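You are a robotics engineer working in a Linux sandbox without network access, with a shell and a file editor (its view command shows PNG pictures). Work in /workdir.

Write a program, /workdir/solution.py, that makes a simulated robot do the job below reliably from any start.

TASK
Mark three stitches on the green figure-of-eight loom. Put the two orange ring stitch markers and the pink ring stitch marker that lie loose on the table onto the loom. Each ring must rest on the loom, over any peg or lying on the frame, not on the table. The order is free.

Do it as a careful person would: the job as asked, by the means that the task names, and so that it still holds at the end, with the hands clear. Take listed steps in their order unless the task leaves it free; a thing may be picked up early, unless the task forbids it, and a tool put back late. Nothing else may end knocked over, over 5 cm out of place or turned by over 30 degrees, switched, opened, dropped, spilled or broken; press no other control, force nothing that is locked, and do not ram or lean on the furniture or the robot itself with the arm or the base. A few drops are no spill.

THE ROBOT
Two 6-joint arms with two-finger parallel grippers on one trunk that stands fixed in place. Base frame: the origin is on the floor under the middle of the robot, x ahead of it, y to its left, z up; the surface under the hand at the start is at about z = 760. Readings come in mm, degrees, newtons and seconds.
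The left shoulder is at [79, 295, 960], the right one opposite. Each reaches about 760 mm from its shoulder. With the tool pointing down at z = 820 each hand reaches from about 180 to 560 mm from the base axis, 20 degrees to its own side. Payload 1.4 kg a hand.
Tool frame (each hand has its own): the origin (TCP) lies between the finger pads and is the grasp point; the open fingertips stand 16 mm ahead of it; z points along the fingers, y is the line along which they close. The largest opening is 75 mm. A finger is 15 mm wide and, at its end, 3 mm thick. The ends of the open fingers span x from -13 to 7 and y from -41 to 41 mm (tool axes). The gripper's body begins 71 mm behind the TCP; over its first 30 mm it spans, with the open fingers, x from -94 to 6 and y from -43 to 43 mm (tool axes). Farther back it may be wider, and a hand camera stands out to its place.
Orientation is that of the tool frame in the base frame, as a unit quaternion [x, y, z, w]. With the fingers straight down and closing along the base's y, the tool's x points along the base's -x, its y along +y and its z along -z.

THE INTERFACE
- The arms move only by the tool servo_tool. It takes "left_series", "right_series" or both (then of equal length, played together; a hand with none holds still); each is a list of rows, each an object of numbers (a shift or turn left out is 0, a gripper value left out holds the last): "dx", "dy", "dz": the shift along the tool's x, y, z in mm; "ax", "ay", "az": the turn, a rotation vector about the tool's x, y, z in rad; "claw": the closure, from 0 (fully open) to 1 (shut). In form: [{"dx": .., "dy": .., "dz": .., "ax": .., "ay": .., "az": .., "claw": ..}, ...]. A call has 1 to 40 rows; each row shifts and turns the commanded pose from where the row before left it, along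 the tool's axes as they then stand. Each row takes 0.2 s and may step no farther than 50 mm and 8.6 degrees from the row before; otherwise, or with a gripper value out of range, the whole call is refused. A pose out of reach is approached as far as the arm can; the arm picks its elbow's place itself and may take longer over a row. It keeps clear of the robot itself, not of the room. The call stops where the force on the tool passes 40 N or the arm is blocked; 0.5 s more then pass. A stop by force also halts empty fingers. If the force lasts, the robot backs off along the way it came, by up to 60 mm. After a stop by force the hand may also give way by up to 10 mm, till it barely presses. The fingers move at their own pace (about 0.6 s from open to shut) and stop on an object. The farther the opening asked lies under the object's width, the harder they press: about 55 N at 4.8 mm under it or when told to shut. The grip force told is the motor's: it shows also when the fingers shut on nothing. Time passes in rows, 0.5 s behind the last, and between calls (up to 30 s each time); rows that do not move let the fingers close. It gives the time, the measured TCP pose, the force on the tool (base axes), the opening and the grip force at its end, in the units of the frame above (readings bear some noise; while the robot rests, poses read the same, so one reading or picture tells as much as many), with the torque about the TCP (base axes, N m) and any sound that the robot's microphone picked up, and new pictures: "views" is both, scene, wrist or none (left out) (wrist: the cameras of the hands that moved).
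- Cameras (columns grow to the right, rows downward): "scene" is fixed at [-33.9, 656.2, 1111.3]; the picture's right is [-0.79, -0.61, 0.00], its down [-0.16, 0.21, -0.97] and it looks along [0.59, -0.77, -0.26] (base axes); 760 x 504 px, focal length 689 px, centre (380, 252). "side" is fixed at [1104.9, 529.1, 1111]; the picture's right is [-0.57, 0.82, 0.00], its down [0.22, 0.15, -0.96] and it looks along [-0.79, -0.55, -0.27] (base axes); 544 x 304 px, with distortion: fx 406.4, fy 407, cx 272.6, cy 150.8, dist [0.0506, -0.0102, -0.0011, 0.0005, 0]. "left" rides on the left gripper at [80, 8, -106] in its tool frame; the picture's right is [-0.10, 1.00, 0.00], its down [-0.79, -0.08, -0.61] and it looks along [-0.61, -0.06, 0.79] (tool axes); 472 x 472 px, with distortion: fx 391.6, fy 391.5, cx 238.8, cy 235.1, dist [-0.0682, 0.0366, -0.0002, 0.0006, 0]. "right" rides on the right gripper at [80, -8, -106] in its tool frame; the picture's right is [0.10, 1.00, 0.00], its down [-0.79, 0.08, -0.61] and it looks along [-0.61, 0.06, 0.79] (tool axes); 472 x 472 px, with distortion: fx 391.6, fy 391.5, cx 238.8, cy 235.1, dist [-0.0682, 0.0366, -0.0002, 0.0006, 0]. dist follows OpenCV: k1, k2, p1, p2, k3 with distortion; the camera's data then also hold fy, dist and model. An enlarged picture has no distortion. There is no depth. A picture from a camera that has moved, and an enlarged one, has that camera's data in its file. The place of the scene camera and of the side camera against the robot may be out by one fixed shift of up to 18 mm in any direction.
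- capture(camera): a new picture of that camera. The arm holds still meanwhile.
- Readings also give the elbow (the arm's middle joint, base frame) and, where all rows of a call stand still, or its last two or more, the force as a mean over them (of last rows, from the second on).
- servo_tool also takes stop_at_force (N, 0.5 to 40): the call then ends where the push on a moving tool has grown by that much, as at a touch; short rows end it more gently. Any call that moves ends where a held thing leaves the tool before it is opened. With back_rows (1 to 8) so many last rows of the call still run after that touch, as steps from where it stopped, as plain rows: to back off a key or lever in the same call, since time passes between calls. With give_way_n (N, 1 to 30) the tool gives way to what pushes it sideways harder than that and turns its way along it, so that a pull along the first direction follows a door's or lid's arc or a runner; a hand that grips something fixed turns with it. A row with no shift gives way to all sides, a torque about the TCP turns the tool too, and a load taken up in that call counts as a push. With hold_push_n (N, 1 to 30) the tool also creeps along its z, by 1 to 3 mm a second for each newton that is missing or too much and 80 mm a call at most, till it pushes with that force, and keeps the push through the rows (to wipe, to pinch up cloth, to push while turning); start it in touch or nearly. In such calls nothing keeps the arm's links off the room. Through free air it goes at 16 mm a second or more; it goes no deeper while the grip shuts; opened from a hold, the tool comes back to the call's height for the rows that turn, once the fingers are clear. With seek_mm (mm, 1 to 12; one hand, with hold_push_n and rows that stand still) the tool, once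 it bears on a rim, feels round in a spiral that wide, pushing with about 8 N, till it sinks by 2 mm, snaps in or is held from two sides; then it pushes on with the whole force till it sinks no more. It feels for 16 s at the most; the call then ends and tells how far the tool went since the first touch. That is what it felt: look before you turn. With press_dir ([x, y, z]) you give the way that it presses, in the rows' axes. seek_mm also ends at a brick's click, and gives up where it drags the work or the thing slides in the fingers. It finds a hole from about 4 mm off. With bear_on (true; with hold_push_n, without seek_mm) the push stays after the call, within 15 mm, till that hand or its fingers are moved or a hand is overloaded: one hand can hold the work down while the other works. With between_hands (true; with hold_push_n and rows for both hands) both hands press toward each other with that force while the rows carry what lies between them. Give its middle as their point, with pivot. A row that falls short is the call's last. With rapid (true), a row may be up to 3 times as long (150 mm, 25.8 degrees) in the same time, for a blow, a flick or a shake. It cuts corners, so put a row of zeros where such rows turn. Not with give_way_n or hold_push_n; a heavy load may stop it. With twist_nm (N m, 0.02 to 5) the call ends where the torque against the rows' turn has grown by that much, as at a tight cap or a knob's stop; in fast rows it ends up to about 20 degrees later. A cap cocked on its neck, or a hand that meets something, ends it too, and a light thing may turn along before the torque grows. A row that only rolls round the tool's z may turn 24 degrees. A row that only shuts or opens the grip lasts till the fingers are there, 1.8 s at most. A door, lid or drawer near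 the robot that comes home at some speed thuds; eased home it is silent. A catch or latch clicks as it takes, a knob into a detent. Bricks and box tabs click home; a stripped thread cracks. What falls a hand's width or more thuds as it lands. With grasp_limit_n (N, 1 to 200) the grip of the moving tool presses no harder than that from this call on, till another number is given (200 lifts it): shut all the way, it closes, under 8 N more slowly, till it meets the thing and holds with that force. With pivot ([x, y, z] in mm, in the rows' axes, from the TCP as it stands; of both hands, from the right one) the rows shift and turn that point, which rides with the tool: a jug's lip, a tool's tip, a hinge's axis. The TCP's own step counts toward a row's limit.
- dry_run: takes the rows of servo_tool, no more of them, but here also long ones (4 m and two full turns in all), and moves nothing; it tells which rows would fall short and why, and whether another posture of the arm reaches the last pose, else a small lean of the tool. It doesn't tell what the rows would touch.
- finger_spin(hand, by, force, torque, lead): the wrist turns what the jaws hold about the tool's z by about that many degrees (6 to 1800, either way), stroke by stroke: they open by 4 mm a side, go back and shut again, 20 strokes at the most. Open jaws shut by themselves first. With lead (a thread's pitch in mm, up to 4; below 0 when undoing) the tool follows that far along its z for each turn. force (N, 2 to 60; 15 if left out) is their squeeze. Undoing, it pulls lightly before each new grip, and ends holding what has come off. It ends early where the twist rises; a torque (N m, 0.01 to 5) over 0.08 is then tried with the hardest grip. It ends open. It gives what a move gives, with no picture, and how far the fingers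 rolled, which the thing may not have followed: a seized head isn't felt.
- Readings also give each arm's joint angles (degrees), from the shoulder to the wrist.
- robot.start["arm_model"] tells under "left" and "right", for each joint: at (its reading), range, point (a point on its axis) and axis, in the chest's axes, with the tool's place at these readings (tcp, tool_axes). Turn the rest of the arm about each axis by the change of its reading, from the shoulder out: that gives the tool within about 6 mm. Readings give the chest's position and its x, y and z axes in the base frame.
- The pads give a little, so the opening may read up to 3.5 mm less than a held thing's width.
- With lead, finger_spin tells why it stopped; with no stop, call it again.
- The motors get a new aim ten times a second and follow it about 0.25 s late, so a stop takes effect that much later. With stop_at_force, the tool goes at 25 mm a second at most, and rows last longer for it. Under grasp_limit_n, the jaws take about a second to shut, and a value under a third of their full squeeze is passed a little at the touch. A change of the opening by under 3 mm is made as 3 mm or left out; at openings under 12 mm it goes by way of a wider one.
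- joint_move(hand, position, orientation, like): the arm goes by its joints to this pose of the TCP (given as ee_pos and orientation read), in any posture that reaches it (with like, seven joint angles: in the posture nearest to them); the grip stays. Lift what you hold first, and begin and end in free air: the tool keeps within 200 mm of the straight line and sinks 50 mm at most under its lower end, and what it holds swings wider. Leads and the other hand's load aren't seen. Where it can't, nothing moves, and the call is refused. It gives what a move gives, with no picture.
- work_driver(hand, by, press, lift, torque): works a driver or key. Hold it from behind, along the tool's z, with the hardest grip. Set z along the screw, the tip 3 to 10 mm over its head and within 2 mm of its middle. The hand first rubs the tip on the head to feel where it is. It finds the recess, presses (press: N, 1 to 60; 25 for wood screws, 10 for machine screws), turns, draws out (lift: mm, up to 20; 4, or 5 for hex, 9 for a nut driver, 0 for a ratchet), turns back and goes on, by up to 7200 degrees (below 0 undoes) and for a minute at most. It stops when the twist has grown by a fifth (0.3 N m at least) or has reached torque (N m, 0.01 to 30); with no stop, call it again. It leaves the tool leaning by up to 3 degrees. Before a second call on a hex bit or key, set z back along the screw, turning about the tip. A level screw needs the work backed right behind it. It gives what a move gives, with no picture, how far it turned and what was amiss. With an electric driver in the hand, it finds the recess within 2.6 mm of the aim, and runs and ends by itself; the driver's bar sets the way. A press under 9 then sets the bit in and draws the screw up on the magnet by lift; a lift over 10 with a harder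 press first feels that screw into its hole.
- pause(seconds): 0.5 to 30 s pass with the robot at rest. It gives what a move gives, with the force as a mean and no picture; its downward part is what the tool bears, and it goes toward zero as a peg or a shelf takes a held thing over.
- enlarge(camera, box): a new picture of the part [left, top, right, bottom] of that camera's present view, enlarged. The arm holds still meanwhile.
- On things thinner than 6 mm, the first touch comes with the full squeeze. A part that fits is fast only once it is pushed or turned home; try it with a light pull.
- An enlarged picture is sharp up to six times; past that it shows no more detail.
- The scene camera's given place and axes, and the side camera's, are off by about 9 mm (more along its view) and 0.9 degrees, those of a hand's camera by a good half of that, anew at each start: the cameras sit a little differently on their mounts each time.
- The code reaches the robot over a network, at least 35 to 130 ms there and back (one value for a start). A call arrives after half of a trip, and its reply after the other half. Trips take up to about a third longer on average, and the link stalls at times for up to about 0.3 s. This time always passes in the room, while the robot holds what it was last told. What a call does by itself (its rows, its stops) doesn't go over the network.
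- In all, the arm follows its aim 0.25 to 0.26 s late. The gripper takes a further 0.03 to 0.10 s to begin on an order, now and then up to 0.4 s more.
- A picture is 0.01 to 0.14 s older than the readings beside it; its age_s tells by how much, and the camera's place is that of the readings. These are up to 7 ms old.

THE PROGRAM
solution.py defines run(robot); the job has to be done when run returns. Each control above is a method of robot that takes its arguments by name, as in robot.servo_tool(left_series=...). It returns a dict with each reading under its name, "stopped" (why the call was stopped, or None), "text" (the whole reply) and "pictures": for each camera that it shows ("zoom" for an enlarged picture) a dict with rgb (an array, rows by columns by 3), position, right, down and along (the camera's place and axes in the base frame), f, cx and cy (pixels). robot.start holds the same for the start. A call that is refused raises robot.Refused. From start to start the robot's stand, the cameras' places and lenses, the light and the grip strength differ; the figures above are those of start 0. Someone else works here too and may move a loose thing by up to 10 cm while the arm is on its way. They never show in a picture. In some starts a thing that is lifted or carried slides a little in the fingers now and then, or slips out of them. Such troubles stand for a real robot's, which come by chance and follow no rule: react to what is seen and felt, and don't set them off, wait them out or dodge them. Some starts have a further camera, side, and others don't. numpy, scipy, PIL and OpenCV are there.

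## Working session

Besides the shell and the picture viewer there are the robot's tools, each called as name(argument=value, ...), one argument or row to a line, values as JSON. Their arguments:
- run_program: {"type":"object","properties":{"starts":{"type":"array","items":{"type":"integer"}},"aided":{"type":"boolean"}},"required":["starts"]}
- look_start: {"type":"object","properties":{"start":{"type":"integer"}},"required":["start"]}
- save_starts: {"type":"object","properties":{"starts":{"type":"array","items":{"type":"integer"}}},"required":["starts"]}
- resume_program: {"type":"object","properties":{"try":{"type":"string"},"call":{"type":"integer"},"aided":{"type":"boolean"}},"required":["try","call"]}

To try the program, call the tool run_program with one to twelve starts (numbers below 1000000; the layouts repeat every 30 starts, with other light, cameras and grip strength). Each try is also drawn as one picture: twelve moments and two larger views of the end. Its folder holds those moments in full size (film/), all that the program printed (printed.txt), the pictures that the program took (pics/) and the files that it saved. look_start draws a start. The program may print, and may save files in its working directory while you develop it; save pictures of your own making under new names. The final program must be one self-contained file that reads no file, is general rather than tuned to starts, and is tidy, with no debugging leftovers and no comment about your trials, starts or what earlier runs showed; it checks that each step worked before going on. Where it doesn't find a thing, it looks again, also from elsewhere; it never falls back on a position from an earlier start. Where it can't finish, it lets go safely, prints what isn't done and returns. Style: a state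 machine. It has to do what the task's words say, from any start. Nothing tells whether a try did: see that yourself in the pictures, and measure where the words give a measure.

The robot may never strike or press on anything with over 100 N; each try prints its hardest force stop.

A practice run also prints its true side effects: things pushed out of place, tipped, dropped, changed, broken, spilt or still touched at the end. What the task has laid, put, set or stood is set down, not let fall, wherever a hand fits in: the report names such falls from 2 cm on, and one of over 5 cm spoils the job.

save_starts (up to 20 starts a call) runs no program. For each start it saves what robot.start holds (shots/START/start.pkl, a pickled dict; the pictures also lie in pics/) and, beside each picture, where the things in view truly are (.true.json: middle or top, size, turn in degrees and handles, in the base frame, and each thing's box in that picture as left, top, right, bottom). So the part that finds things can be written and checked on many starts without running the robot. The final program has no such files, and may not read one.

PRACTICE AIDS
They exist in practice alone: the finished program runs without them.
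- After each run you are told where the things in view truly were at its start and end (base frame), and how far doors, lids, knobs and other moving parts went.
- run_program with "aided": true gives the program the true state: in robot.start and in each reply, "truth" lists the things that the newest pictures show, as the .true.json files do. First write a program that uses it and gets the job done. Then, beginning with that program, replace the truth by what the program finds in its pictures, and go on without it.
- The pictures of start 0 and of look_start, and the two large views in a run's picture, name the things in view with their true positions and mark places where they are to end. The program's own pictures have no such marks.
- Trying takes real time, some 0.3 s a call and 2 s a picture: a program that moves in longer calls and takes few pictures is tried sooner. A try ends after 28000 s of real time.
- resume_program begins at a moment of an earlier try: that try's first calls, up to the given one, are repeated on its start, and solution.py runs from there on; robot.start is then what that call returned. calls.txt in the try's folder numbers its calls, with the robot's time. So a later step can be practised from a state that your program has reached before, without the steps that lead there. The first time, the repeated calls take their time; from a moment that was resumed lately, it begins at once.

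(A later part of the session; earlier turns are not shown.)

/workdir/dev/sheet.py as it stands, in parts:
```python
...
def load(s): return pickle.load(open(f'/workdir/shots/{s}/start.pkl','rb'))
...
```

View /workdir/view/a.png

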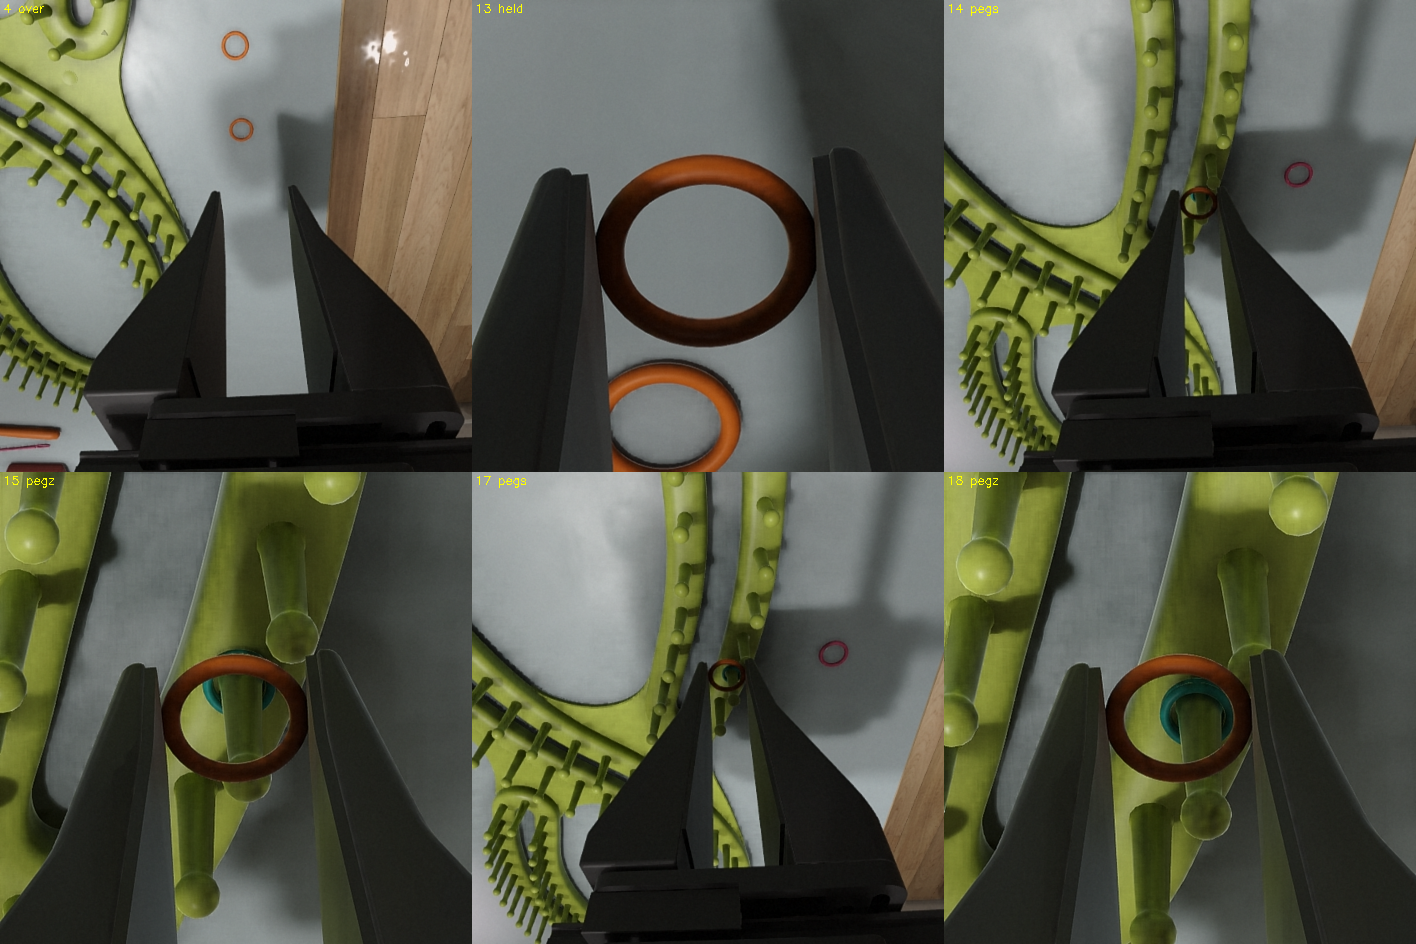

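```bash
cd /workdir && cat dev/an7.py; echo ------; cat dev/an6.py; time python dev/an7.py | cut -c1-220 | head -80
```

```text
for f in ('lib1','vis1','vis2','vis3'): exec(open(f'/workdir/dev/{f}.py').read())
ims=[];UP=np.array([0,0,1.])
for s in (0,2,3,7):
    log,mv,st=pickle.load(open(f'/workdir/runs/010_start{s}/log.pkl','rb'))
    for i,l in enumerate(log):
        if l['name']=='wide': cs=[];ns=[];k=0
        if l['name']=='ring':
            pic=to_base(in_tool(l['pic'],l['M']),l['p'],l['R'])
            try:
                c,n,inf=fit_ring(pic,first_ring(pic),UP)
                if inf['cover']>0.9: cs.append(c);ns.append(n)
            except Exception: pass
        if l['name']=='pegs' and cs:
            n=unit(np.mean(ns,0));W=turn(np.cross(n,UP))
            pic=to_base(in_tool(l['pic'],l['M']),l['p'],W@l['R']);z=np.mean([(l['p']+W@(c-l['p']))[2] for c in cs])-TUBE_R
            C,sc,S,F=find_heads(pic,z+32,2.55);g=C[sc>0.6]
            rr=np.arange(2.3,2.8,0.02)
            rb=[rr[np.argmax([head_scores(pic,F,(c+np.array([[x,y,0] for x in(-.1,0,.1) for y in(-.1,0,.1)]))[None],r).max() for r in rr])] for c in g]
            D=np.linalg.norm(g[:,None]-g,axis=-1);D=np.sort(D[(D>1)&(D<24)])[::2]
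            print(s,i,'tilt',np.degrees(n[:2]),'z %.1f'%z,'r %.3f %.3f'%(np.mean(rb),np.std(rb)),'pitch',D,'true min %.2f false max %.2f'%(sc[sc>0.6].min(initial=1),sc[sc<=0.6].max()))
            im=pic['rgb'][:,:,::-1].copy()
            for c,v in zip(C,sc):
                if v>0.42:
                    u=project(pic,c).astype(int);cv2.circle(im,tuple(u),2,(0,0,255),-1);cv2.putText(im,'%d'%(100*v),tuple(u+3),0,0.6,(255,255,255))
            ims.append(cv2.resize(im,(300,300),interpolation=cv2.INTER_AREA))
ims=ims[1::2][:15]
while len(ims)%5:ims.append(ims[0]*0)
cv2.imwrite('/workdir/view/a.png',np.vstack([np.hstack(ims[i:i+5]) for i in range(0,len(ims),5)]))
------
for f in ('lib1','vis1','vis2','vis3'): exec(open(f'/workdir/dev/{f}.py').read())
log,mv,st=pickle.load(open('/workdir/runs/009_start1/log.pkl','rb'))
ims=[]
for i in (14,15,21,27):
    l=log[i];pic=to_base(in_tool(l['pic'],l['M']),l['p'],l['W']@l['R'])
    best=[]
    for r in (2.3,2.4,2.5,2.6,2.7,2.8,2.9,3.0):
        C,s,S,F=find_heads(pic,794.5,r);best.append((np.sort(s)[-4:].mean(),r))
    r=max(best)[1];print(i,np.array(best)[:,0],r)
    C,s,S,F=find_heads(pic,794.5,r)
    im=pic['rgb'][:,:,::-1].copy()
    for c,sc in zip(C,s):
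        if sc>0.2:
            u=project(pic,c).astype(int);cv2.circle(im,tuple(u),2,(0,0,255),-1);cv2.putText(im,'%d'%(100*sc),tuple(u+3),0,0.4,(255,255,255))
    ims.append(im)
cv2.imwrite('/workdir/view/a.png',np.vstack([np.hstack(ims[:2]),np.hstack(ims[2:])]))
0 8 tilt [1.36 0.63] z 759.8 r 2.600 0.057 pitch [17.74 18.12] true min 0.68 false max 0.57
0 9 tilt [1.36 0.63] z 759.8 r 2.540 0.080 pitch [17.03] true min 0.75 false max 0.43
0 14 tilt [1.36 0.72] z 760.6 r 2.567 0.025 pitch [17.45] true min 0.62 false max 0.59
0 15 tilt [1.36 0.72] z 760.6 r 2.502 0.069 pitch [16.27 17.15 17.37 17.7  17.99 18.11] true min 0.63 false max 0.50
0 20 tilt [1.18 0.69] z 760.6 r 2.525 0.064 pitch [ 4.78 12.47 17.22 17.39 18.02 18.07 18.32 22.18] true min 0.61 false max 0.59
0 21 tilt [1.18 0.69] z 760.6 r 2.531 0.099 pitch [16.4  17.21 17.26 17.78 17.81] true min 0.62 false max 0.52
2 8 tilt [-4.37  0.6 ] z 761.8 r 2.590 0.046 pitch [ 5.33 12.75 17.83 18.07] true min 0.71 false max 0.49
2 9 tilt [-4.37  0.6 ] z 761.8 r 2.540 0.000 pitch [] true min 0.70 false max 0.53
2 14 tilt [-4.35  0.96] z 762.0 r 2.573 0.025 pitch [ 4.74 12.83 17.52] true min 0.64 false max 0.54
2 15 tilt [-4.35  0.96] z 762.0 r 2.653 0.034 pitch [17.52 18.03] true min 0.85 false max 0.54
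2 20 tilt [-4.29  0.94] z 762.5 r 2.524 0.116 pitch [ 6.14 10.39 12.01 16.49 17.38 18.15] true min 0.62 false max 0.56
2 21 tilt [-4.29  0.94] z 762.5 r 2.533 0.100 pitch [17.45] true min 0.75 false max 0.58
2 24 tilt [-4.49 -0.24] z 763.1 r nan nan pitch [] true min 1.00 false max 0.41
2 25 tilt [-4.49 -0.24] z 763.1 r 2.523 0.067 pitch [17.28 17.28 17.87 17.92] true min 0.63 false max 0.58
3 8 tilt [-2.82  0.75] z 761.9 r 2.548 0.084 pitch [ 4.51  5.64 12.38 13.16 16.88 17.65 18.01 22.52] true min 0.61 false max 0.47
3 9 tilt [-2.82  0.75] z 761.9 r 2.600 0.000 pitch [] true min 0.80 false max 0.52
3 14 tilt [-2.79  0.92] z 761.9 r 2.593 0.019 pitch [17.01 17.48] true min 0.69 false max 0.54
3 15 tilt [-2.79  0.92] z 761.9 r 2.605 0.062 pitch [17.52 18.04] true min 0.62 false max 0.56
3 20 tilt [-2.71  1.04] z 763.3 r 2.420 0.071 pitch [17.1  17.38 18.1 ] true min 0.67 false max 0.55
3 21 tilt [-2.71  1.04] z 763.3 r 2.570 0.064 pitch [17.26 17.86] true min 0.73 false max 0.54
7 8 tilt [-2.23  1.51] z 763.3 r 2.580 0.000 pitch [17.77] true min 0.76 false max 0.57
7 9 tilt [-2.23  1.51] z 763.3 r 2.610 0.010 pitch [17.46] true min 0.82 false max 0.54
7 14 tilt [-2.32  1.67] z 763.6 r 2.550 0.054 pitch [ 5.19 12.05 17.12 17.43 22.6 ] true min 0.60 false max 0.50
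7 15 tilt [-2.32  1.67] z 763.6 r 2.575 0.046 pitch [17.26 17.86 18.01] true min 0.70 false max 0.49
7 20 tilt [-2.38  1.76] z 764.1 r 2.553 0.050 pitch [17.32 17.39 17.66 23.17] true min 0.61 false max 0.56
7 21 tilt [-2.38  1.76] z 764.1 r 2.597 0.059 pitch [16.24 17.23 17.34 17.65 18.04] true min 0.70 false max 0.53
7 24 tilt [-2.86  0.76] z 764.3 r nan nan pitch [] true min 1.00 false max 0.39
7 25 tilt [-2.86  0.76] z 764.3 r 2.572 0.056 pitch [17.04 17.52 17.98] true min 0.74 false max 0.40
numpy/_core/fromnumeric.py:3860: RuntimeWarning: Mean of empty slice.
  return _methods._mean(a, axis=axis, dtype=dtype,
numpy/_core/_methods.py:144: RuntimeWarning: invalid value encountered in scalar divide
  ret = ret.dtype.type(ret / rcount)
numpy/_core/_methods.py:222: RuntimeWarning: Degrees of freedom <= 0 for slice
  ret = _var(a, axis=axis, dtype=dtype, out=out, ddof=ddof,
numpy/_core/_methods.py:180: RuntimeWarning: invalid value encountered in divide
  arrmean = um.true_divide(arrmean, div, out=arrmean,
numpy/_core/_methods.py:214: RuntimeWarning: invalid value encountered in scalar divide
  ret = ret.dtype.type(ret / rcount)

real	0m7.221s
user	0m7.422s
sys	0m0.738s
```

```bash
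cd /workdir && cat > dev/an9.py <<'EOF'
import pickle,json,numpy as np,cv2
np.set_printoptions(precision=2,suppress=True,linewidth=200)
st=pickle.load(open('shots/0/start.pkl','rb'))
print(st.keys())
for k,v in st['arm_model']['left'].items(): print(k,np.array(v))
print(st['arm_model']['right']['range'], st['arm_model']['right']['axis'])
print({k:type(v) for k,v in st['pictures']['left'].items()})
sz=set();ims=[]
for s in range(30):
    st=pickle.load(open(f'shots/{s}/start.pkl','rb'))
    for cam in st['pictures']:
        for t in json.load(open(f'shots/{s}/pics/000_{cam}.true.json'))['things']:
            if 'ring' in t['name'] or 'loom' in t['name']: sz.add((t['name'],tuple(t['size'])))
    if s<30: print(s,st['left_ee_pos'],st['right_ee_pos'],st['chest position'],list(st['pictures']))
    for cam in ('left',):
        a=cv2.GaussianBlur(st['pictures'][cam]['rgb'].astype(np.float32),(0,0),1)
        m=((a[...,1]-a[...,2])/(a[...,1]+a[...,2]+20)>0.18)&((a[...,0]-a[...,1])/(a[...,0]+a[...,1]+30)<0.04)
        im=st['pictures'][cam]['rgb'][:,:,::-1].copy();im[m]=(255,0,255);ims.append(cv2.resize(im,(236,236),interpolation=cv2.INTER_AREA))
print(sz)
cv2.imwrite('view/a.png',np.vstack([np.hstack(ims[i:i+6]) for i in range(0,30,6)]))
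EOF
python dev/an9.py
```

```text
dict_keys(['stopped', 'text', 't', 'left_ee_pos', 'left_orientation', 'left_force', 'left_wrist_torque', 'left_finger_gap', 'left_grasp_force', 'left_joint angles', 'left_elbow', 'right_ee_pos', 'right_orientation', 'right_force', 'right_wrist_torque', 'right_finger_gap', 'right_grasp_force', 'right_joint angles', 'right_elbow', 'chest position', 'chest axes', 'pictures', 'arm_model'])
at [13.62 23.46  0.   82.77 73.8  90.12 13.62]
range [[-148.  173.]
 [ -88.  118.]
 [   0.    0.]
 [   2.  175.]
 [ -88.   88.]
 [   2.  178.]
 [-118.  118.]]
point [[ 60.  300.  -40.9]
 [ 79.4 295.3   0. ]
 [ 79.4 295.3   0. ]
 [181.6 270.5 242.2]
 [426.5 211.2 231.3]
 [464.9 201.9 157.3]
 [426.5 211.3 122. ]]
axis [[ 0.    0.   -1.  ]
 [ 0.24  0.97  0.  ]
 [ 0.    0.    0.  ]
 [ 0.24  0.97  0.  ]
 [ 0.24  0.97  0.  ]
 [ 0.97 -0.24 -0.  ]
 [ 0.   -0.    1.  ]]
slides [False False False False False False False]
tcp [382.5 211.6  -9. ]
tool_axes [[-1. -0.  0.]
 [-0.  1.  0.]
 [-0.  0. -1.]]
[[-148.0, 173.0], [-88.0, 118.0], [0.0, 0.0], [2.0, 175.0], [-88.0, 88.0], [2.0, 178.0], [-118.0, 118.0]] [[0.0, 0.0, 1.0], [-0.6691, 0.7432, 0.0], [0.0, 0.0, 0.0], [-0.6691, 0.7432, 0.0], [-0.6691, 0.7432, 0.0], [-0.7432, -0.6691, -0.0052], [-0.0012, 0.009, -1.0]]
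{'position': <class 'numpy.ndarray'>, 'right': <class 'numpy.ndarray'>, 'down': <class 'numpy.ndarray'>, 'along': <class 'numpy.ndarray'>, 'f': <class 'float'>, 'cx': <class 'float'>, 'cy': <class 'float'>, 'fy': <class 'float'>, 'dist': <class 'numpy.ndarray'>, 'model': <class 'str'>, 'age_s': <class 'float'>, 'rgb': <class 'numpy.ndarray'>}
0 [382.3, 211.9, 950.8] [260.5, -78.3, 1010.9] [-0.0, 0.2, 959.9] ['scene', 'right', 'left', 'side']
1 [355.8, 168.8, 951.4] [305.8, -126.3, 950.7] [-0.2, -0.0, 959.9] ['scene', 'right', 'left', 'side']
2 [346.0, 194.1, 951.6] [303.6, -136.5, 992.3] [0.1, 0.1, 960.0] ['scene', 'right', 'left', 'side']
3 [348.0, 235.2, 950.7] [323.7, -76.9, 951.3] [0.1, -0.1, 960.0] ['scene', 'right', 'left', 'side']
4 [302.0, 141.7, 999.5] [308.1, -124.7, 985.4] [0.1, -0.0, 960.0] ['scene', 'right', 'left', 'side']
5 [297.6, 152.7, 992.7] [267.1, -68.9, 998.8] [-0.1, 0.2, 959.9] ['scene', 'right', 'left', 'side']
6 [358.2, 226.7, 950.8] [270.0, -44.2, 999.2] [-0.1, 0.1, 960.1] ['scene', 'right', 'left', 'side']
7 [307.6, 131.3, 951.4] [346.3, -187.8, 950.7] [-0.1, -0.1, 960.0] ['scene', 'right', 'left', 'side']
8 [339.4, 202.8, 950.9] [317.7, -105.1, 985.2] [0.0, 0.1, 960.2] ['scene', 'right', 'left', 'side']
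9 [321.9, 229.3, 950.7] [322.4, -90.2, 951.4] [-0.0, 0.1, 959.9] ['scene', 'right', 'left', 'side']
10 [316.3, 103.9, 951.7] [291.7, -161.8, 1011.6] [0.0, -0.1, 959.9] ['scene', 'right', 'left', 'side']
11 [308.7, 124.9, 972.6] [258.1, -85.0, 999.3] [0.1, 0.0, 960.0] ['scene', 'right', 'left', 'side']
12 [341.1, 199.5, 951.3] [323.0, -88.7, 951.2] [-0.1, -0.1, 959.9] ['scene', 'right', 'left', 'side']
13 [256.7, 91.8, 1007.3] [361.8, -155.4, 951.0] [0.1, -0.1, 959.9] ['scene', 'right', 'left', 'side']
14 [304.0, 137.3, 1016.1] [314.6, -108.3, 951.3] [-0.0, 0.1, 960.0] ['scene', 'right', 'left', 'side']
15 [352.9, 230.7, 951.1] [269.2, -43.2, 992.9] [-0.3, 0.1, 960.0] ['scene', 'right', 'left', 'side']
16 [358.3, 165.7, 951.2] [356.6, -166.4, 951.2] [0.0, 0.1, 960.0] ['scene', 'right', 'left', 'side']
17 [344.6, 190.5, 951.2] [314.2, -111.0, 951.4] [-0.1, 0.0, 960.0] ['scene', 'right', 'left', 'side']
18 [294.1, 155.9, 984.1] [314.8, -107.6, 951.4] [-0.1, 0.1, 959.9] ['scene', 'right', 'left', 'side']
19 [295.9, 152.6, 1006.7] [309.3, -123.7, 984.5] [0.1, 0.0, 960.0] ['scene', 'right', 'left', 'side']
20 [384.0, 215.2, 950.9] [311.7, -119.7, 951.1] [0.0, 0.2, 960.0] ['scene', 'right', 'left', 'side']
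21 [352.3, 179.0, 950.8] [263.9, -72.1, 975.6] [-0.1, 0.1, 960.1] ['scene', 'right', 'left', 'side']
22 [318.6, 94.4, 951.7] [303.4, -138.0, 997.2] [0.1, 0.0, 960.1] ['scene', 'right', 'left', 'side']
23 [331.2, 212.8, 950.7] [309.2, -126.2, 950.8] [0.1, -0.0, 960.0] ['scene', 'right', 'left', 'side']
24 [316.3, 99.5, 951.6] [257.0, -95.4, 1001.4] [-0.0, 0.1, 960.2] ['scene', 'right', 'left', 'side']
25 [333.9, 211.4, 951.3] [357.6, -165.2, 951.5] [0.1, 0.1, 960.2] ['scene', 'right', 'left', 'side']
26 [309.7, 126.7, 951.5] [351.3, -180.2, 951.2] [-0.1, -0.0, 960.0] ['scene', 'right', 'left', 'side']
27 [308.3, 132.3, 951.4] [311.7, -119.4, 950.8] [0.1, 0.1, 960.0] ['scene', 'right', 'left', 'side']
28 [360.5, 159.9, 951.5] [314.2, -108.9, 951.3] [-0.1, 0.0, 960.1] ['scene', 'right', 'left', 'side']
29 [354.6, 171.3, 951.4] [321.4, -87.1, 951.5] [0.0, 0.0, 960.0] ['scene', 'right', 'left', 'side']
{('ring stitch marker', (15.0, 15.0, 2.0)), ('serpentine knitting loom', (543.0, 283.0, 34.0))}
```

View /workdir/view/a.png

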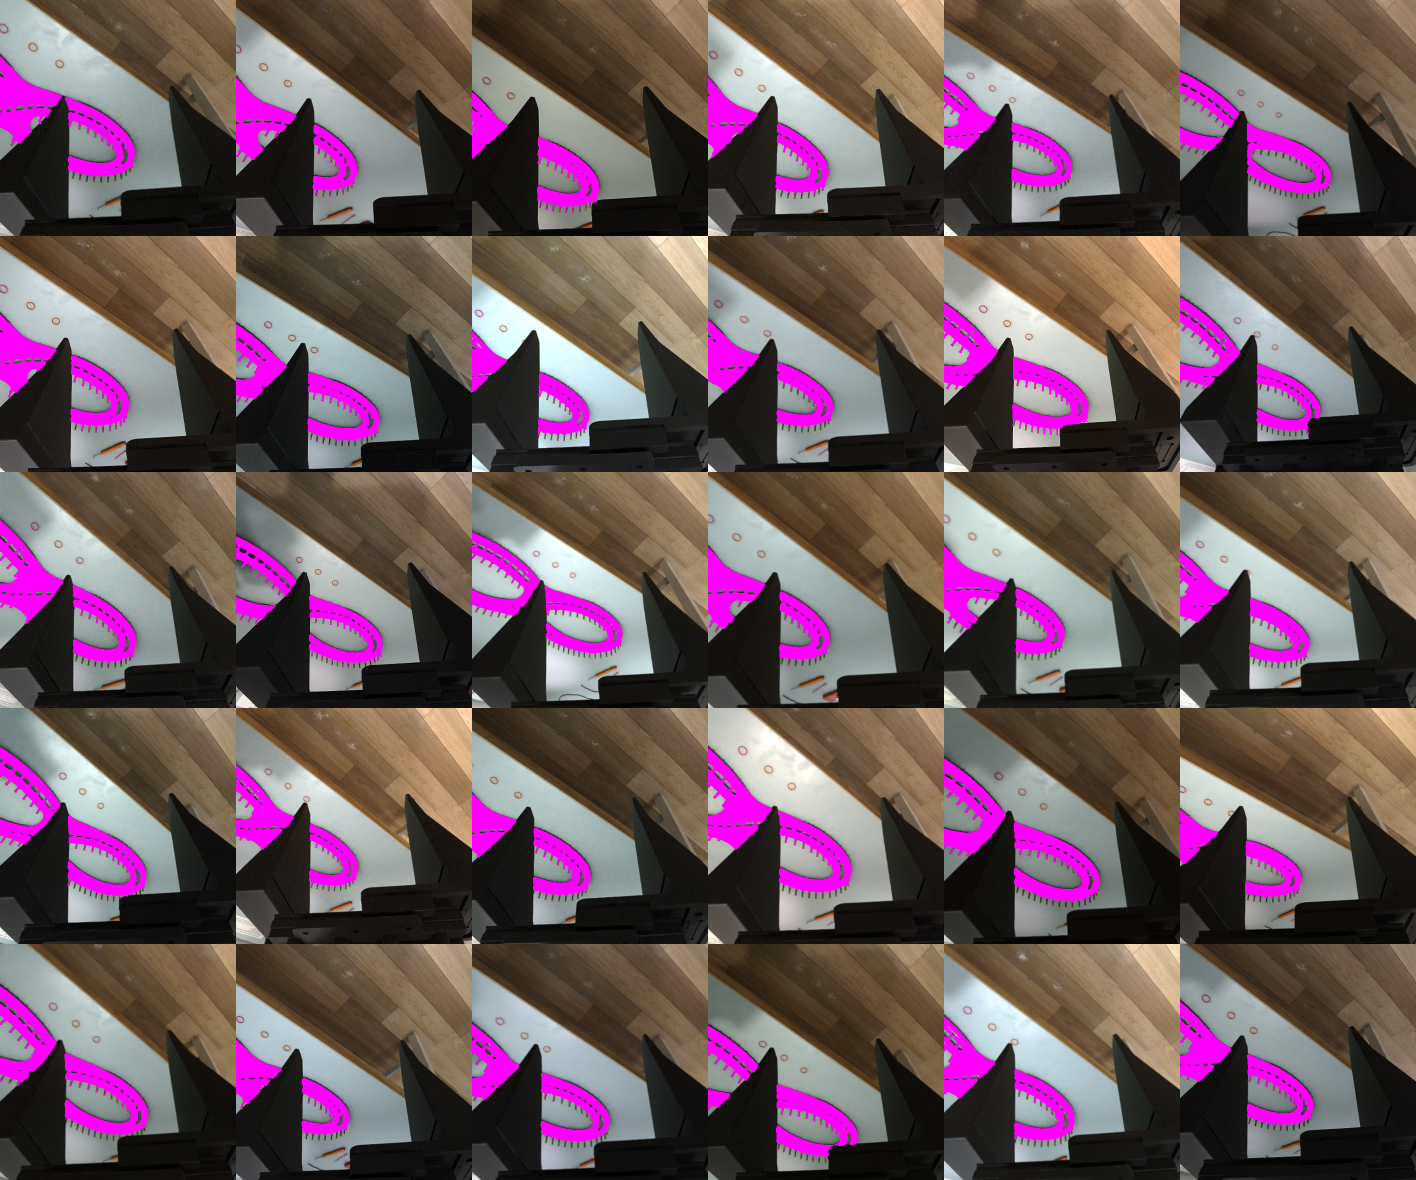

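```bash
mkdir -p /workdir/src && cd /workdir && cat > src/main.py <<'EOF'
"""Puts the loose orange and pink ring stitch markers over pegs of the green loom.

One hand at a time does the work, guided by its own camera. The ring's known size gives
depth, the rings on the table give the true vertical, and the pegs are found by their
ball heads. Lengths are in mm, angles in rad, places in the base frame.
"""
from collections import Counter
from dataclasses import dataclass

import cv2
import numpy as np
from scipy import ndimage
from scipy.optimize import least_squares
from scipy.spatial.transform import Rotation

WANTED = Counter(orange=2, pink=1)

TABLE_Z = 760.0                 # first guess; measured on the rings
RING_R, TUBE_R = 6.0, 0.88      # a ring's centre line and its wire
HEAD_R, HEAD_Z = 2.55, 32.0     # a peg's ball and its height over the table
RAIL_Z = 10.0                   # the frame that carries the pegs
PITCH = (15.0, 20.0)            # least and greatest distance of neighbouring pegs

UP = np.array([0.0, 0.0, 1.0])
TIP = np.array([0.0, 0.0, 16.0])    # between the fingers' ends, in the tool frame
OPEN_GAP, RELEASE_GAP = 75.0, 22.0
GRIP_N = 10.0
SURVEY_Z, MAP_Z, HOVER_Z, CARRY_Z = 105.0, 70.0, 50.0, 43.0     # fingertips over the table
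MAX_PICKS = 14


class OutOfReach(Exception):
    """The arm has no posture for the pose that was asked for."""


# ---------------------------------------------------------------- geometry

def turn(vector):
    return Rotation.from_rotvec(vector).as_matrix()


def turn_of(matrix):
    return Rotation.from_matrix(matrix).as_rotvec()


def down(yaw):
    """The tool's axes with the fingers straight down and its -x heading along yaw."""
    return turn(UP * yaw) @ np.diag([-1.0, 1.0, -1.0])


def wrap(angle):
    return (angle + np.pi) % (2 * np.pi) - np.pi


def unit(vector):
    return vector / np.linalg.norm(vector, axis=-1, keepdims=True)


def apart(a, b):
    """Horizontal distance."""
    return np.linalg.norm((np.asarray(a) - b)[..., :2], axis=-1)


def at_height(point, z):
    return np.array([point[0], point[1], z])


def across(normal):
    first = unit(np.cross([0.0, 1.0, 0.0] if abs(normal[1]) < 0.9 else [1.0, 0.0, 0.0], normal))
    return first, np.cross(normal, first)


def circle(centre, radius, normal=UP, count=36):
    first, second = across(normal)
    angle = np.linspace(0, 2 * np.pi, count, endpoint=False)[:, None]
    return centre + radius * (np.cos(angle) * first + np.sin(angle) * second)


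def grid(centre, half, step, normal=UP):
    first, second = across(normal)
    ticks = np.arange(-round(half / step), round(half / step) + 1) * step
    return centre + ticks[None, :, None] * first + ticks[:, None, None] * second


def clearance(points, tip, yaw, back, inner, outer):
    """Least distance of the points from the two fingers, seen from above."""
    if len(points) == 0:
        return np.inf
    local = (points - tip) @ down(yaw)
    x, y = local[:, 0], abs(local[:, 1])
    return np.hypot(x - x.clip(-back, 6), y - y.clip(inner, outer)).min()


# ---------------------------------------------------------------- pictures

def redness(rgb):
    return (rgb[..., 0] - rgb[..., 1]) / (rgb[..., 0] + rgb[..., 1] + 30)


def is_green(rgb):
    return ((rgb[..., 1] - rgb[..., 2]) / (rgb[..., 1] + rgb[..., 2] + 20) > 0.18) & (redness(rgb) < 0.04)


def sample(image, pixels):
    pixels = pixels.astype(np.float32)
    flat = pixels.ndim == 2
    values = cv2.remap(image, pixels[None] if flat else pixels, None, cv2.INTER_LINEAR,
                       borderMode=cv2.BORDER_REPLICATE)
    return values[0] if flat else values


class View:
    """A picture with its camera's place; axes holds right, down and along as columns."""

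    def __init__(self, picture, position=None, axes=None):
        if position is None:
            position = picture["position"]
            axes = np.stack([picture[name] for name in ("right", "down", "along")], 1)
        self.position, self.axes = position, axes
        self.rgb = picture["rgb"].astype(np.float32)
        self.size = np.array(self.rgb.shape[1::-1])
        self.focal = np.array([picture["f"], picture.get("fy", picture["f"])])
        self.centre = np.array([picture["cx"], picture["cy"]])
        self.dist = np.asarray(picture.get("dist", np.zeros(5)), float)

    def project(self, points):
        local = (points - self.position) @ self.axes
        x, y = local[..., 0] / local[..., 2], local[..., 1] / local[..., 2]
        if self.dist.any():
            k1, k2, p1, p2, k3 = self.dist[:5]
            r = x * x + y * y
            gain = 1 + r * (k1 + r * (k2 + r * k3))
            x, y = (x * gain + 2 * p1 * x * y + p2 * (r + 2 * x * x),
                    y * gain + p1 * (r + 2 * y * y) + 2 * p2 * x * y)
        return self.centre + self.focal * np.stack([x, y], -1)

    def rays(self, pixels):
        scaled = (np.asarray(pixels, float) - self.centre) / self.focal
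        flat = cv2.undistortPoints(scaled.reshape(-1, 1, 2), np.eye(3), self.dist).reshape(scaled.shape)
        return unit(flat @ self.axes[:, :2].T + self.axes[:, 2])

    def on_plane(self, pixels, z):
        rays = self.rays(pixels)
        return self.position + rays * (z - self.position[2]) / np.minimum(rays[..., 2:], -0.05)

    def sees(self, points, margin=0.0):
        pixels = self.project(points)
        ahead = unit(points - self.position) @ self.axes[:, 2] > 0.7
        return ahead & ((pixels >= margin) & (pixels <= self.size - 1 - margin)).all(-1)

    def scale(self, point):
        """Pixels per mm at the point."""
        return self.focal[0] / max((point - self.position) @ self.axes[:, 2], 50.0)

    def slant(self, points):
        """Angle between the line of sight and the vertical."""
        return np.arccos(unit(self.position - points)[..., 2])

    def smooth(self, sigma=1.0):
        return cv2.GaussianBlur(self.rgb, (0, 0), sigma)

    def green_at(self, points):
        return is_green(sample(self.smooth(), self.project(points))) & self.sees(points)


# ---------------------------------------------------------------- rings

@dataclass
class Ring:
    centre: np.ndarray
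    normal: np.ndarray
    cover: float                    # the share of the circle that was seen
    colour: str
    green_inside: float
    green_around: float
    obstacles: np.ndarray = None    # the loom nearby, relative to the centre

    @property
    def tilt(self):
        return np.arccos(min(1.0, abs(self.normal[2])))


def ring_spots(view, centre, half, normal=UP, least=0.02):
    """Places on a plane where the picture shows a reddish circle of a ring's size, best first."""
    points = grid(centre, half + 12, 1.0, normal)
    red = redness(view.smooth(max(0.6, 0.4 * view.scale(centre))))
    plane = cv2.GaussianBlur(sample(red, view.project(points)) * view.sees(points), (0, 0), 0.8)

    def shifted(radius, angle):
        shift = np.float32([[1, 0, -radius * np.cos(angle)], [0, 1, -radius * np.sin(angle)]])
        return cv2.warpAffine(plane, shift, plane.shape[::-1])

    votes = [shifted(RING_R, angle) - np.maximum(shifted(RING_R - 5, angle), shifted(RING_R + 5, angle))
             for angle in np.linspace(0, 2 * np.pi, 12, endpoint=False)]
    score = np.sort(votes, 0)[2:8].mean(0)
    peaks = (score == ndimage.maximum_filter(score, 11)) & (score > least)
    peaks &= np.linalg.norm(points - centre, axis=-1) <= half
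    return points[peaks][np.argsort(-score[peaks])]


def peak(curves, low, high):
    """Place and height of each curve's highest point between low and high."""
    index = np.arange(curves.shape[1])
    allowed = (index >= np.reshape(low, (-1, 1))) & (index <= np.reshape(high, (-1, 1)))
    best = np.where(allowed, curves, -np.inf).argmax(1).clip(1, len(index) - 2)
    before, top, after = (curves[np.arange(len(curves)), best + step] for step in (-1, 0, 1))
    return best + np.clip(0.5 * (before - after) / np.minimum(before - 2 * top + after, -1e-9), -1, 1), top


def wire_offsets(red, outline, width, span):
    """How far the wire's middle lies off an outline, in pixels, and how distinct its edges are."""
    fine = 10
    tangent = (np.roll(outline, -1, 0) - np.roll(outline, 1, 0)) / 2
    outward = unit(tangent[:, ::-1] * [1, -1])
    middle = int((span + 2) * fine)
    line = (np.arange(-middle, middle + 1) / fine * width)[None, :, None] * outward[:, None]
    profile = np.mean([sample(red, (outline + k * tangent)[:, None] + line) for k in np.linspace(-0.4, 0.4, 5)], 0)
    slope = ndimage.gaussian_filter1d(profile, max(1.0, fine / width), axis=1, order=1)
    rise, fall = slope[:, :-2 * fine], -slope[:, 2 * fine:]
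    start, _ = peak(np.minimum(rise, fall) + 0.25 * (rise + fall),
                    middle - fine - span * fine, middle - fine + span * fine)
    first, rising = peak(slope, start - 3, start + 3)
    second, falling = peak(-slope, start + 2 * fine - 3, start + 2 * fine + 3)
    return outward, ((first + second) / 2 - middle) / fine * width, np.minimum(rising, falling)


def fit_ring(view, centre, normal):
    """Fits a ring of the known size to the wire's edges, starting from a rough pose."""
    red = view.rgb[..., 0] - view.rgb[..., 1]

    def moved(step):
        first, second = across(normal)
        return centre + step[:3], unit(normal + step[3] * first + step[4] * second)

    def outline(step):
        place, axis = moved(step)
        points = circle(np.zeros(3), RING_R, normal, 90)
        return view.project(place + points @ turn(np.cross(normal, axis)).T)

    for span in (3.0, 1.5, 0.6, 0.4):
        scale, step = view.scale(centre), np.zeros(5)
        start = outline(step)
        outward, offset, strength = wire_offsets(red, start, TUBE_R * scale, span)
        distinct = strength >= min(0.15 * np.percentile(strength, 85), strength.max())

        def miss(step):
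            return (((outline(step) - start) * outward).sum(1) - offset) / scale

        for _ in range(4):
            error = miss(step)
            slopes = np.stack([(miss(step + 1e-3 * axis) - error) / 1e-3 for axis in np.eye(5)], 1)
            spread = max(1.5 * np.median(abs(error[distinct])), 0.01)
            weighted = slopes.T * distinct / (1 + (error / (2 * spread)) ** 2)
            step = step - np.linalg.solve(weighted @ slopes + np.diag([1e-4] * 3 + [1e-2] * 2), weighted @ error)
        error = miss(step)
        centre, normal = moved(step)

    smooth = view.smooth()
    inside, wire, outside = (sample(smooth, view.project(circle(centre, RING_R + shift, normal, 90)))
                             for shift in (-2.5, 0.0, 2.5))
    reddish = redness(wire) - np.maximum(redness(inside), redness(outside)) > 0.05
    cover = min((distinct & (abs(error) < 0.15)).mean(), reddish.mean())
    r, g, b = np.median(wire[reddish] if reddish.any() else wire, 0)
    return Ring(centre, normal, cover, "pink" if b - g > -0.12 * (r - g) else "orange",
                is_green(inside).mean(), is_green(outside).mean())


def ring_near(view, guess, slack, depth_slack, normals=(UP,)):
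    """The ring that the picture shows near the guess, or None."""
    fits = (fit_ring(view, spot, normal) for normal in normals
            for spot in ring_spots(view, guess, slack, normal, 0.01)[:2])
    best = None
    for ring in fits:
        if ring.cover > 0.5 and abs(ring.centre[2] - guess[2]) < depth_slack:
            if best is None or ring.cover > best.cover:
                best = ring
            if best.cover > 0.75:
                break
    return best


# ---------------------------------------------------------------- pegs

@dataclass
class Peg:
    head: np.ndarray
    yaw: float              # the fingers pass on both sides of the row at this heading
    others: np.ndarray      # the heads around it, relative to its own


def edge_field(view, scale):
    """Direction of the colour edges as a doubled angle, nearly independent of their contrast."""
    image = np.log(view.smooth(max(0.8, 0.07 * scale)) + 12)
    gx, gy = cv2.Sobel(image, -1, 1, 0) / 8, cv2.Sobel(image, -1, 0, 1) / 8
    tensor = np.stack([(gx * gx - gy * gy).sum(2), (2 * gx * gy).sum(2), (gx * gx + gy * gy).sum(2)], -1)
    tensor = cv2.GaussianBlur(tensor, (0, 0), max(0.8, 0.08 * scale))
    return tensor[..., :2] / (tensor[..., 2:] + 3 * np.median(tensor[..., 2]) + 1e-7)


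def head_scores(view, field, points):
    """How well the edges outline a peg's ball at each of the points: 1 at best."""
    sight = unit(points - view.position)
    right = unit(np.cross(view.axes[:, 1], sight))
    middle = view.project(points)
    a = view.project(points + HEAD_R * right) - middle
    b = view.project(points + HEAD_R * np.cross(sight, right)) - middle
    angles = np.linspace(0, 2 * np.pi, 40, endpoint=False)
    total = sum(sample(field, middle + np.cos(t) * a + np.sin(t) * b) @ np.float32([np.cos(2 * t), np.sin(2 * t)])
                for t in angles)
    return total / len(angles)


def find_heads(view, z):
    """Likely peg heads at height z, as rows of x, y, z and score."""
    pixels = np.stack(np.meshgrid(np.arange(view.size[0]), np.arange(view.size[1])), -1)
    points = view.on_plane(pixels, z)
    scale = view.scale(view.on_plane(view.size / 2, z))
    score = head_scores(view, edge_field(view, scale), points)
    peaks = (score == ndimage.maximum_filter(score, int(4 * scale))) & (score > 0.55)
    return [np.r_[head, value] for head, value in zip(points[peaks], score[peaks])
            if view.sees(head, HEAD_R * scale) and view.slant(head) > 0.22
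            and view.green_at(circle(head, 1.5)).mean() > 0.5]


def pegs_among(heads):
    """The heads that stand in a row, each with the headings at which the fingers get past the others."""
    pegs = []
    for head in heads:
        others = (heads - head)[apart(heads, head) > 0]
        distance = apart(others, 0)
        beside = others[(distance > PITCH[0]) & (distance < PITCH[1])]
        for neighbour in beside:
            yaw = np.arctan2(neighbour[1], neighbour[0])
            in_row = (unit(beside) @ unit(neighbour) < -0.93).any()
            if in_row and clearance(others, np.zeros(3), yaw, 29, RING_R + TUBE_R, 18) > HEAD_R + 1.5:
                pegs.append(Peg(head, yaw, others[distance < 45]))
    return pegs


def track_peg(view, peg, slack):
    """Where the peg's head is now, from the fit of it and its neighbours to the picture, or None."""
    step = 0.125
    field = edge_field(view, view.scale(peg.head))
    shifts = grid(np.zeros(3), slack, step)
    scores = []
    for head in peg.head + np.vstack([np.zeros(3), peg.others]):
        seen = view.sees(head + shifts, 0.5 * HEAD_R * view.scale(head))
        if seen.any():
            scores.append(head_scores(view, field, head + shifts) * seen)
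    if not scores:
        return None
    total = sum(ndimage.maximum_filter(score, 9).clip(0.25) for score in scores)
    best = shifts.reshape(-1, 3)[ndimage.uniform_filter(total, 3).argmax()]
    close = apart(shifts, best) < 1.0
    found = np.array([shifts[close][score[close].argmax()] for score in scores])
    weight = np.array([score[close].max() for score in scores]).clip(0.35) - 0.35
    if (weight > 0).sum() < 2 or weight.sum() < 0.35:
        return None
    return peg.head + np.average(found, 0, weight)


# ---------------------------------------------------------------- fingertips

def find_fingertip(view, sign, gap):
    """The pixel of a finger's front inner corner; the view is given in the tool frame."""
    image = np.log(view.smooth(1.5).max(2) + 10)
    slope = np.stack(np.gradient(image)[::-1], -1)
    slope /= np.linalg.norm(slope, axis=-1, keepdims=True) + 0.03
    corner = TIP + [6, sign * gap / 2, 0]
    sections = ((0.0, (0.1, 2.6), (-1.4, -11)), (1.2, (0.0, 3.0), (0, -13)), (14.0, (0.3, 5.2), (0, -26)))
    body = corner + np.array([[x, sign * y, -height] for height, ys, xs in sections for y in ys for x in xs])
    scale = view.scale(corner)
    half = int(7 * scale)
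    outline = cv2.convexHull((view.project(body) - view.project(corner) + half).astype(np.float32))
    shape = np.zeros((2 * half + 1, 2 * half + 1), np.uint8)
    cv2.fillConvexPoly(shape, np.round(outline * 16).astype(np.int32), 255, cv2.LINE_AA, 4)
    shape = cv2.GaussianBlur(shape.astype(np.float32) / 255, (0, 0), 1.5)
    distance = np.hypot(*(np.indices(shape.shape) - half)) / scale
    kernel = -np.stack(np.gradient(shape)[::-1], -1) * ((distance < 6.5) / (1 + (distance / 3) ** 2))[..., None]
    score = sum(cv2.filter2D(slope[..., i], -1, kernel[..., i].astype(np.float32), borderType=cv2.BORDER_CONSTANT)
                for i in (0, 1))
    return np.array(np.unravel_index(score.argmax(), score.shape)[::-1], float)


# ---------------------------------------------------------------- arms

class Chain:
    """An arm's kinematics as the robot itself reckons them."""

    def __init__(self, start, side):
        model = start["arm_model"][side]
        chest, origin = np.array(start["chest axes"]).T, np.array(start["chest position"])
        self.used = np.linalg.norm(model["axis"], axis=1) > 0.5
        self.rest = np.radians(model["at"])[self.used]
        self.limits = np.radians(model["range"])[self.used] + np.radians([2, -2])
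        self.limits[2, 0] = np.radians(30)      # a stretched elbow can't be steered finely
        self.points = np.array(model["point"])[self.used] @ chest.T + origin
        self.axes = unit(np.array(model["axis"])[self.used] @ chest.T)
        self.tcp = chest @ model["tcp"] + origin
        self.tool = Rotation.from_matrix(chest @ np.array(model["tool_axes"]).T).as_matrix()
        self.base = self.points[0]
        self.hub = self.tool.T @ (self.points[-1] - self.tcp) * [1, 1, 0]   # on the last joint's axis

    def forward(self, joints):
        """The TCP, the tool's axes and the Jacobian."""
        rotation, shift, axes, points = np.eye(3), np.zeros(3), [], []
        for axis, point, step in zip(self.axes, self.points, turn(self.axes * (joints - self.rest)[:, None])):
            axes.append(rotation @ axis)
            points.append(rotation @ point + shift)
            shift = shift + rotation @ (point - step @ point)
            rotation = rotation @ step
        tcp = rotation @ self.tcp + shift
        return tcp, rotation @ self.tool, np.hstack([np.cross(axes, tcp - np.array(points)), axes]).T

    def seed(self, place, axes):
        """A posture that faces the place, with the wrist rolled towards the axes."""
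        joints = self.rest.copy()
        wanted, present = place - self.base, self.points[-1] - self.base
        joints[0] += wrap(np.arctan2(wanted[1], wanted[0]) - np.arctan2(present[1], present[0])) * self.axes[0, 2]
        _, tool, jacobian = self.forward(joints)
        joints[-1] += turn_of(axes @ tool.T) @ jacobian[3:, -1]
        return joints


class Hand:
    """One arm with its gripper and camera. Its poses are those of the point between the fingers' ends."""

    def __init__(self, robot, side):
        self.robot, self.side = robot, side
        self.chain = Chain(robot.start, side)
        self.lens = robot.start["pictures"][side]
        camera = View(self.lens)
        tool = Rotation.from_quat(robot.start[side + "_orientation"]).as_matrix()
        self.camera_place = tool.T @ (camera.position - robot.start[side + "_ee_pos"])
        self.camera_axes = Rotation.from_matrix(tool.T @ camera.axes).as_matrix()
        self.calibrated = self.levelled = False
        self.lean = np.zeros(3)     # true against read orientation; turns with the first joint
        self.table = TABLE_Z
        self.read(robot.start)
        # Against friction, each joint's command has to lead it by this much, backward and forward.
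        self.lead = np.radians([[-0.22, -0.85, -0.3, -0.25, -0.2, -0.25], [0.22, 0.55, 0.3, 0.25, 0.2, 0.25]])
        self.command = self.joints.copy()
        self.moves_learnt = 0

    # -- where the hand is

    def read(self, reply):
        joints = np.radians(reply[self.side + "_joint angles"])[self.chain.used]
        tcp, _, jacobian = self.chain.forward(joints)
        self.joints = joints + np.linalg.pinv(jacobian[:3]) @ (reply[self.side + "_ee_pos"] - tcp)
        self.gap = reply[self.side + "_finger_gap"]
        self.tip, self.axes, _ = self.pose(self.joints)

    def pose(self, joints):
        tcp, tool, jacobian = self.chain.forward(joints)
        axes = turn(turn(self.chain.axes[0] * joints[0]) @ self.lean) @ tool
        return tcp + tool @ self.chain.hub + axes @ (TIP - self.chain.hub), axes, jacobian

    @property
    def yaw(self):
        return np.arctan2(-self.axes[1, 0], -self.axes[0, 0])

    def inverse(self, tip, axes, joints):
        for _ in range(25):
            place, tool, jacobian = self.pose(joints)
            miss = np.r_[tip - place, turn_of(axes @ tool.T)]
            if abs(miss[:3]).max() < 0.01 and abs(miss[3:]).max() < 1e-4:
                return joints
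            step = np.linalg.lstsq(jacobian, miss, rcond=None)[0]
            joints = joints + step * min(1.0, 0.4 / max(abs(step).max(), 1e-9))
        raise OutOfReach

    def posture(self, tip, yaw, margin=0.0):
        joints = wrap(self.inverse(tip, down(yaw), self.chain.seed(tip, down(yaw))))
        low, high = self.chain.limits.T
        if ((joints < low + margin) | (joints > high - margin)).any():
            raise OutOfReach
        return joints

    def reaches(self, place, yaw, *heights):
        try:
            for height in heights:
                self.posture(at_height(place, self.table + height), yaw, margin=0.07)
        except OutOfReach:
            return False
        return True

    # -- moving it

    def move(self, tip, yaw=None, pressing=False):
        """Takes the fingertips along a straight line; tells whether the move ran to its end."""
        goal = self.posture(tip, self.yaw if yaw is None else yaw)
        count = int(np.ceil(max(np.linalg.norm(tip - self.tip) / 20, abs(goal - self.joints).max() / 0.08, 1)))
        joints, commands = self.joints, []
        for share in np.arange(1, count + 1) / count:
            between = self.joints + (goal - self.joints) * share
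            following = self.inverse(self.tip + (tip - self.tip) * share, self.pose(between)[1], between)
            way = np.sign(following - joints) * (abs(following - joints) > 0.0007 / count)
            commands.append(following + self.lead.mean(0) + way * (self.lead[1] - self.lead[0]) / 2)
            joints = following
        # The arm works towards its command only while that changes, so it ends with two tiny dips.
        raised = commands[-1] + np.linalg.lstsq(self.chain.forward(goal)[2], [0, 0, 0.3, 0, 0, 0], rcond=None)[0]
        if not self.follow(commands + [raised, commands[-1]] * 2):
            self.command = self.joints + self.lead.mean(0)
            self.moves_learnt = 0
            return False
        if not pressing:
            self.learn_friction(goal - self.joints, way)
        return True

    def follow(self, commands):
        for first in range(0, len(commands), 40):
            rows = []
            tcp, tool, _ = self.chain.forward(self.command)
            for command in commands[first:first + 40]:
                next_tcp, next_tool, _ = self.chain.forward(command)
                values = np.r_[tool.T @ (next_tcp - tcp), turn_of(tool.T @ next_tool)]
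                rows.append(dict(zip(("dx", "dy", "dz", "ax", "ay", "az"), values.tolist())))
                tcp, tool = next_tcp, next_tool
            reply = self.robot.servo_tool(**{self.side + "_series": rows})
            self.read(reply)
            self.command = command
            if reply["stopped"]:
                return False
        return True

    def learn_friction(self, shortfall, way):
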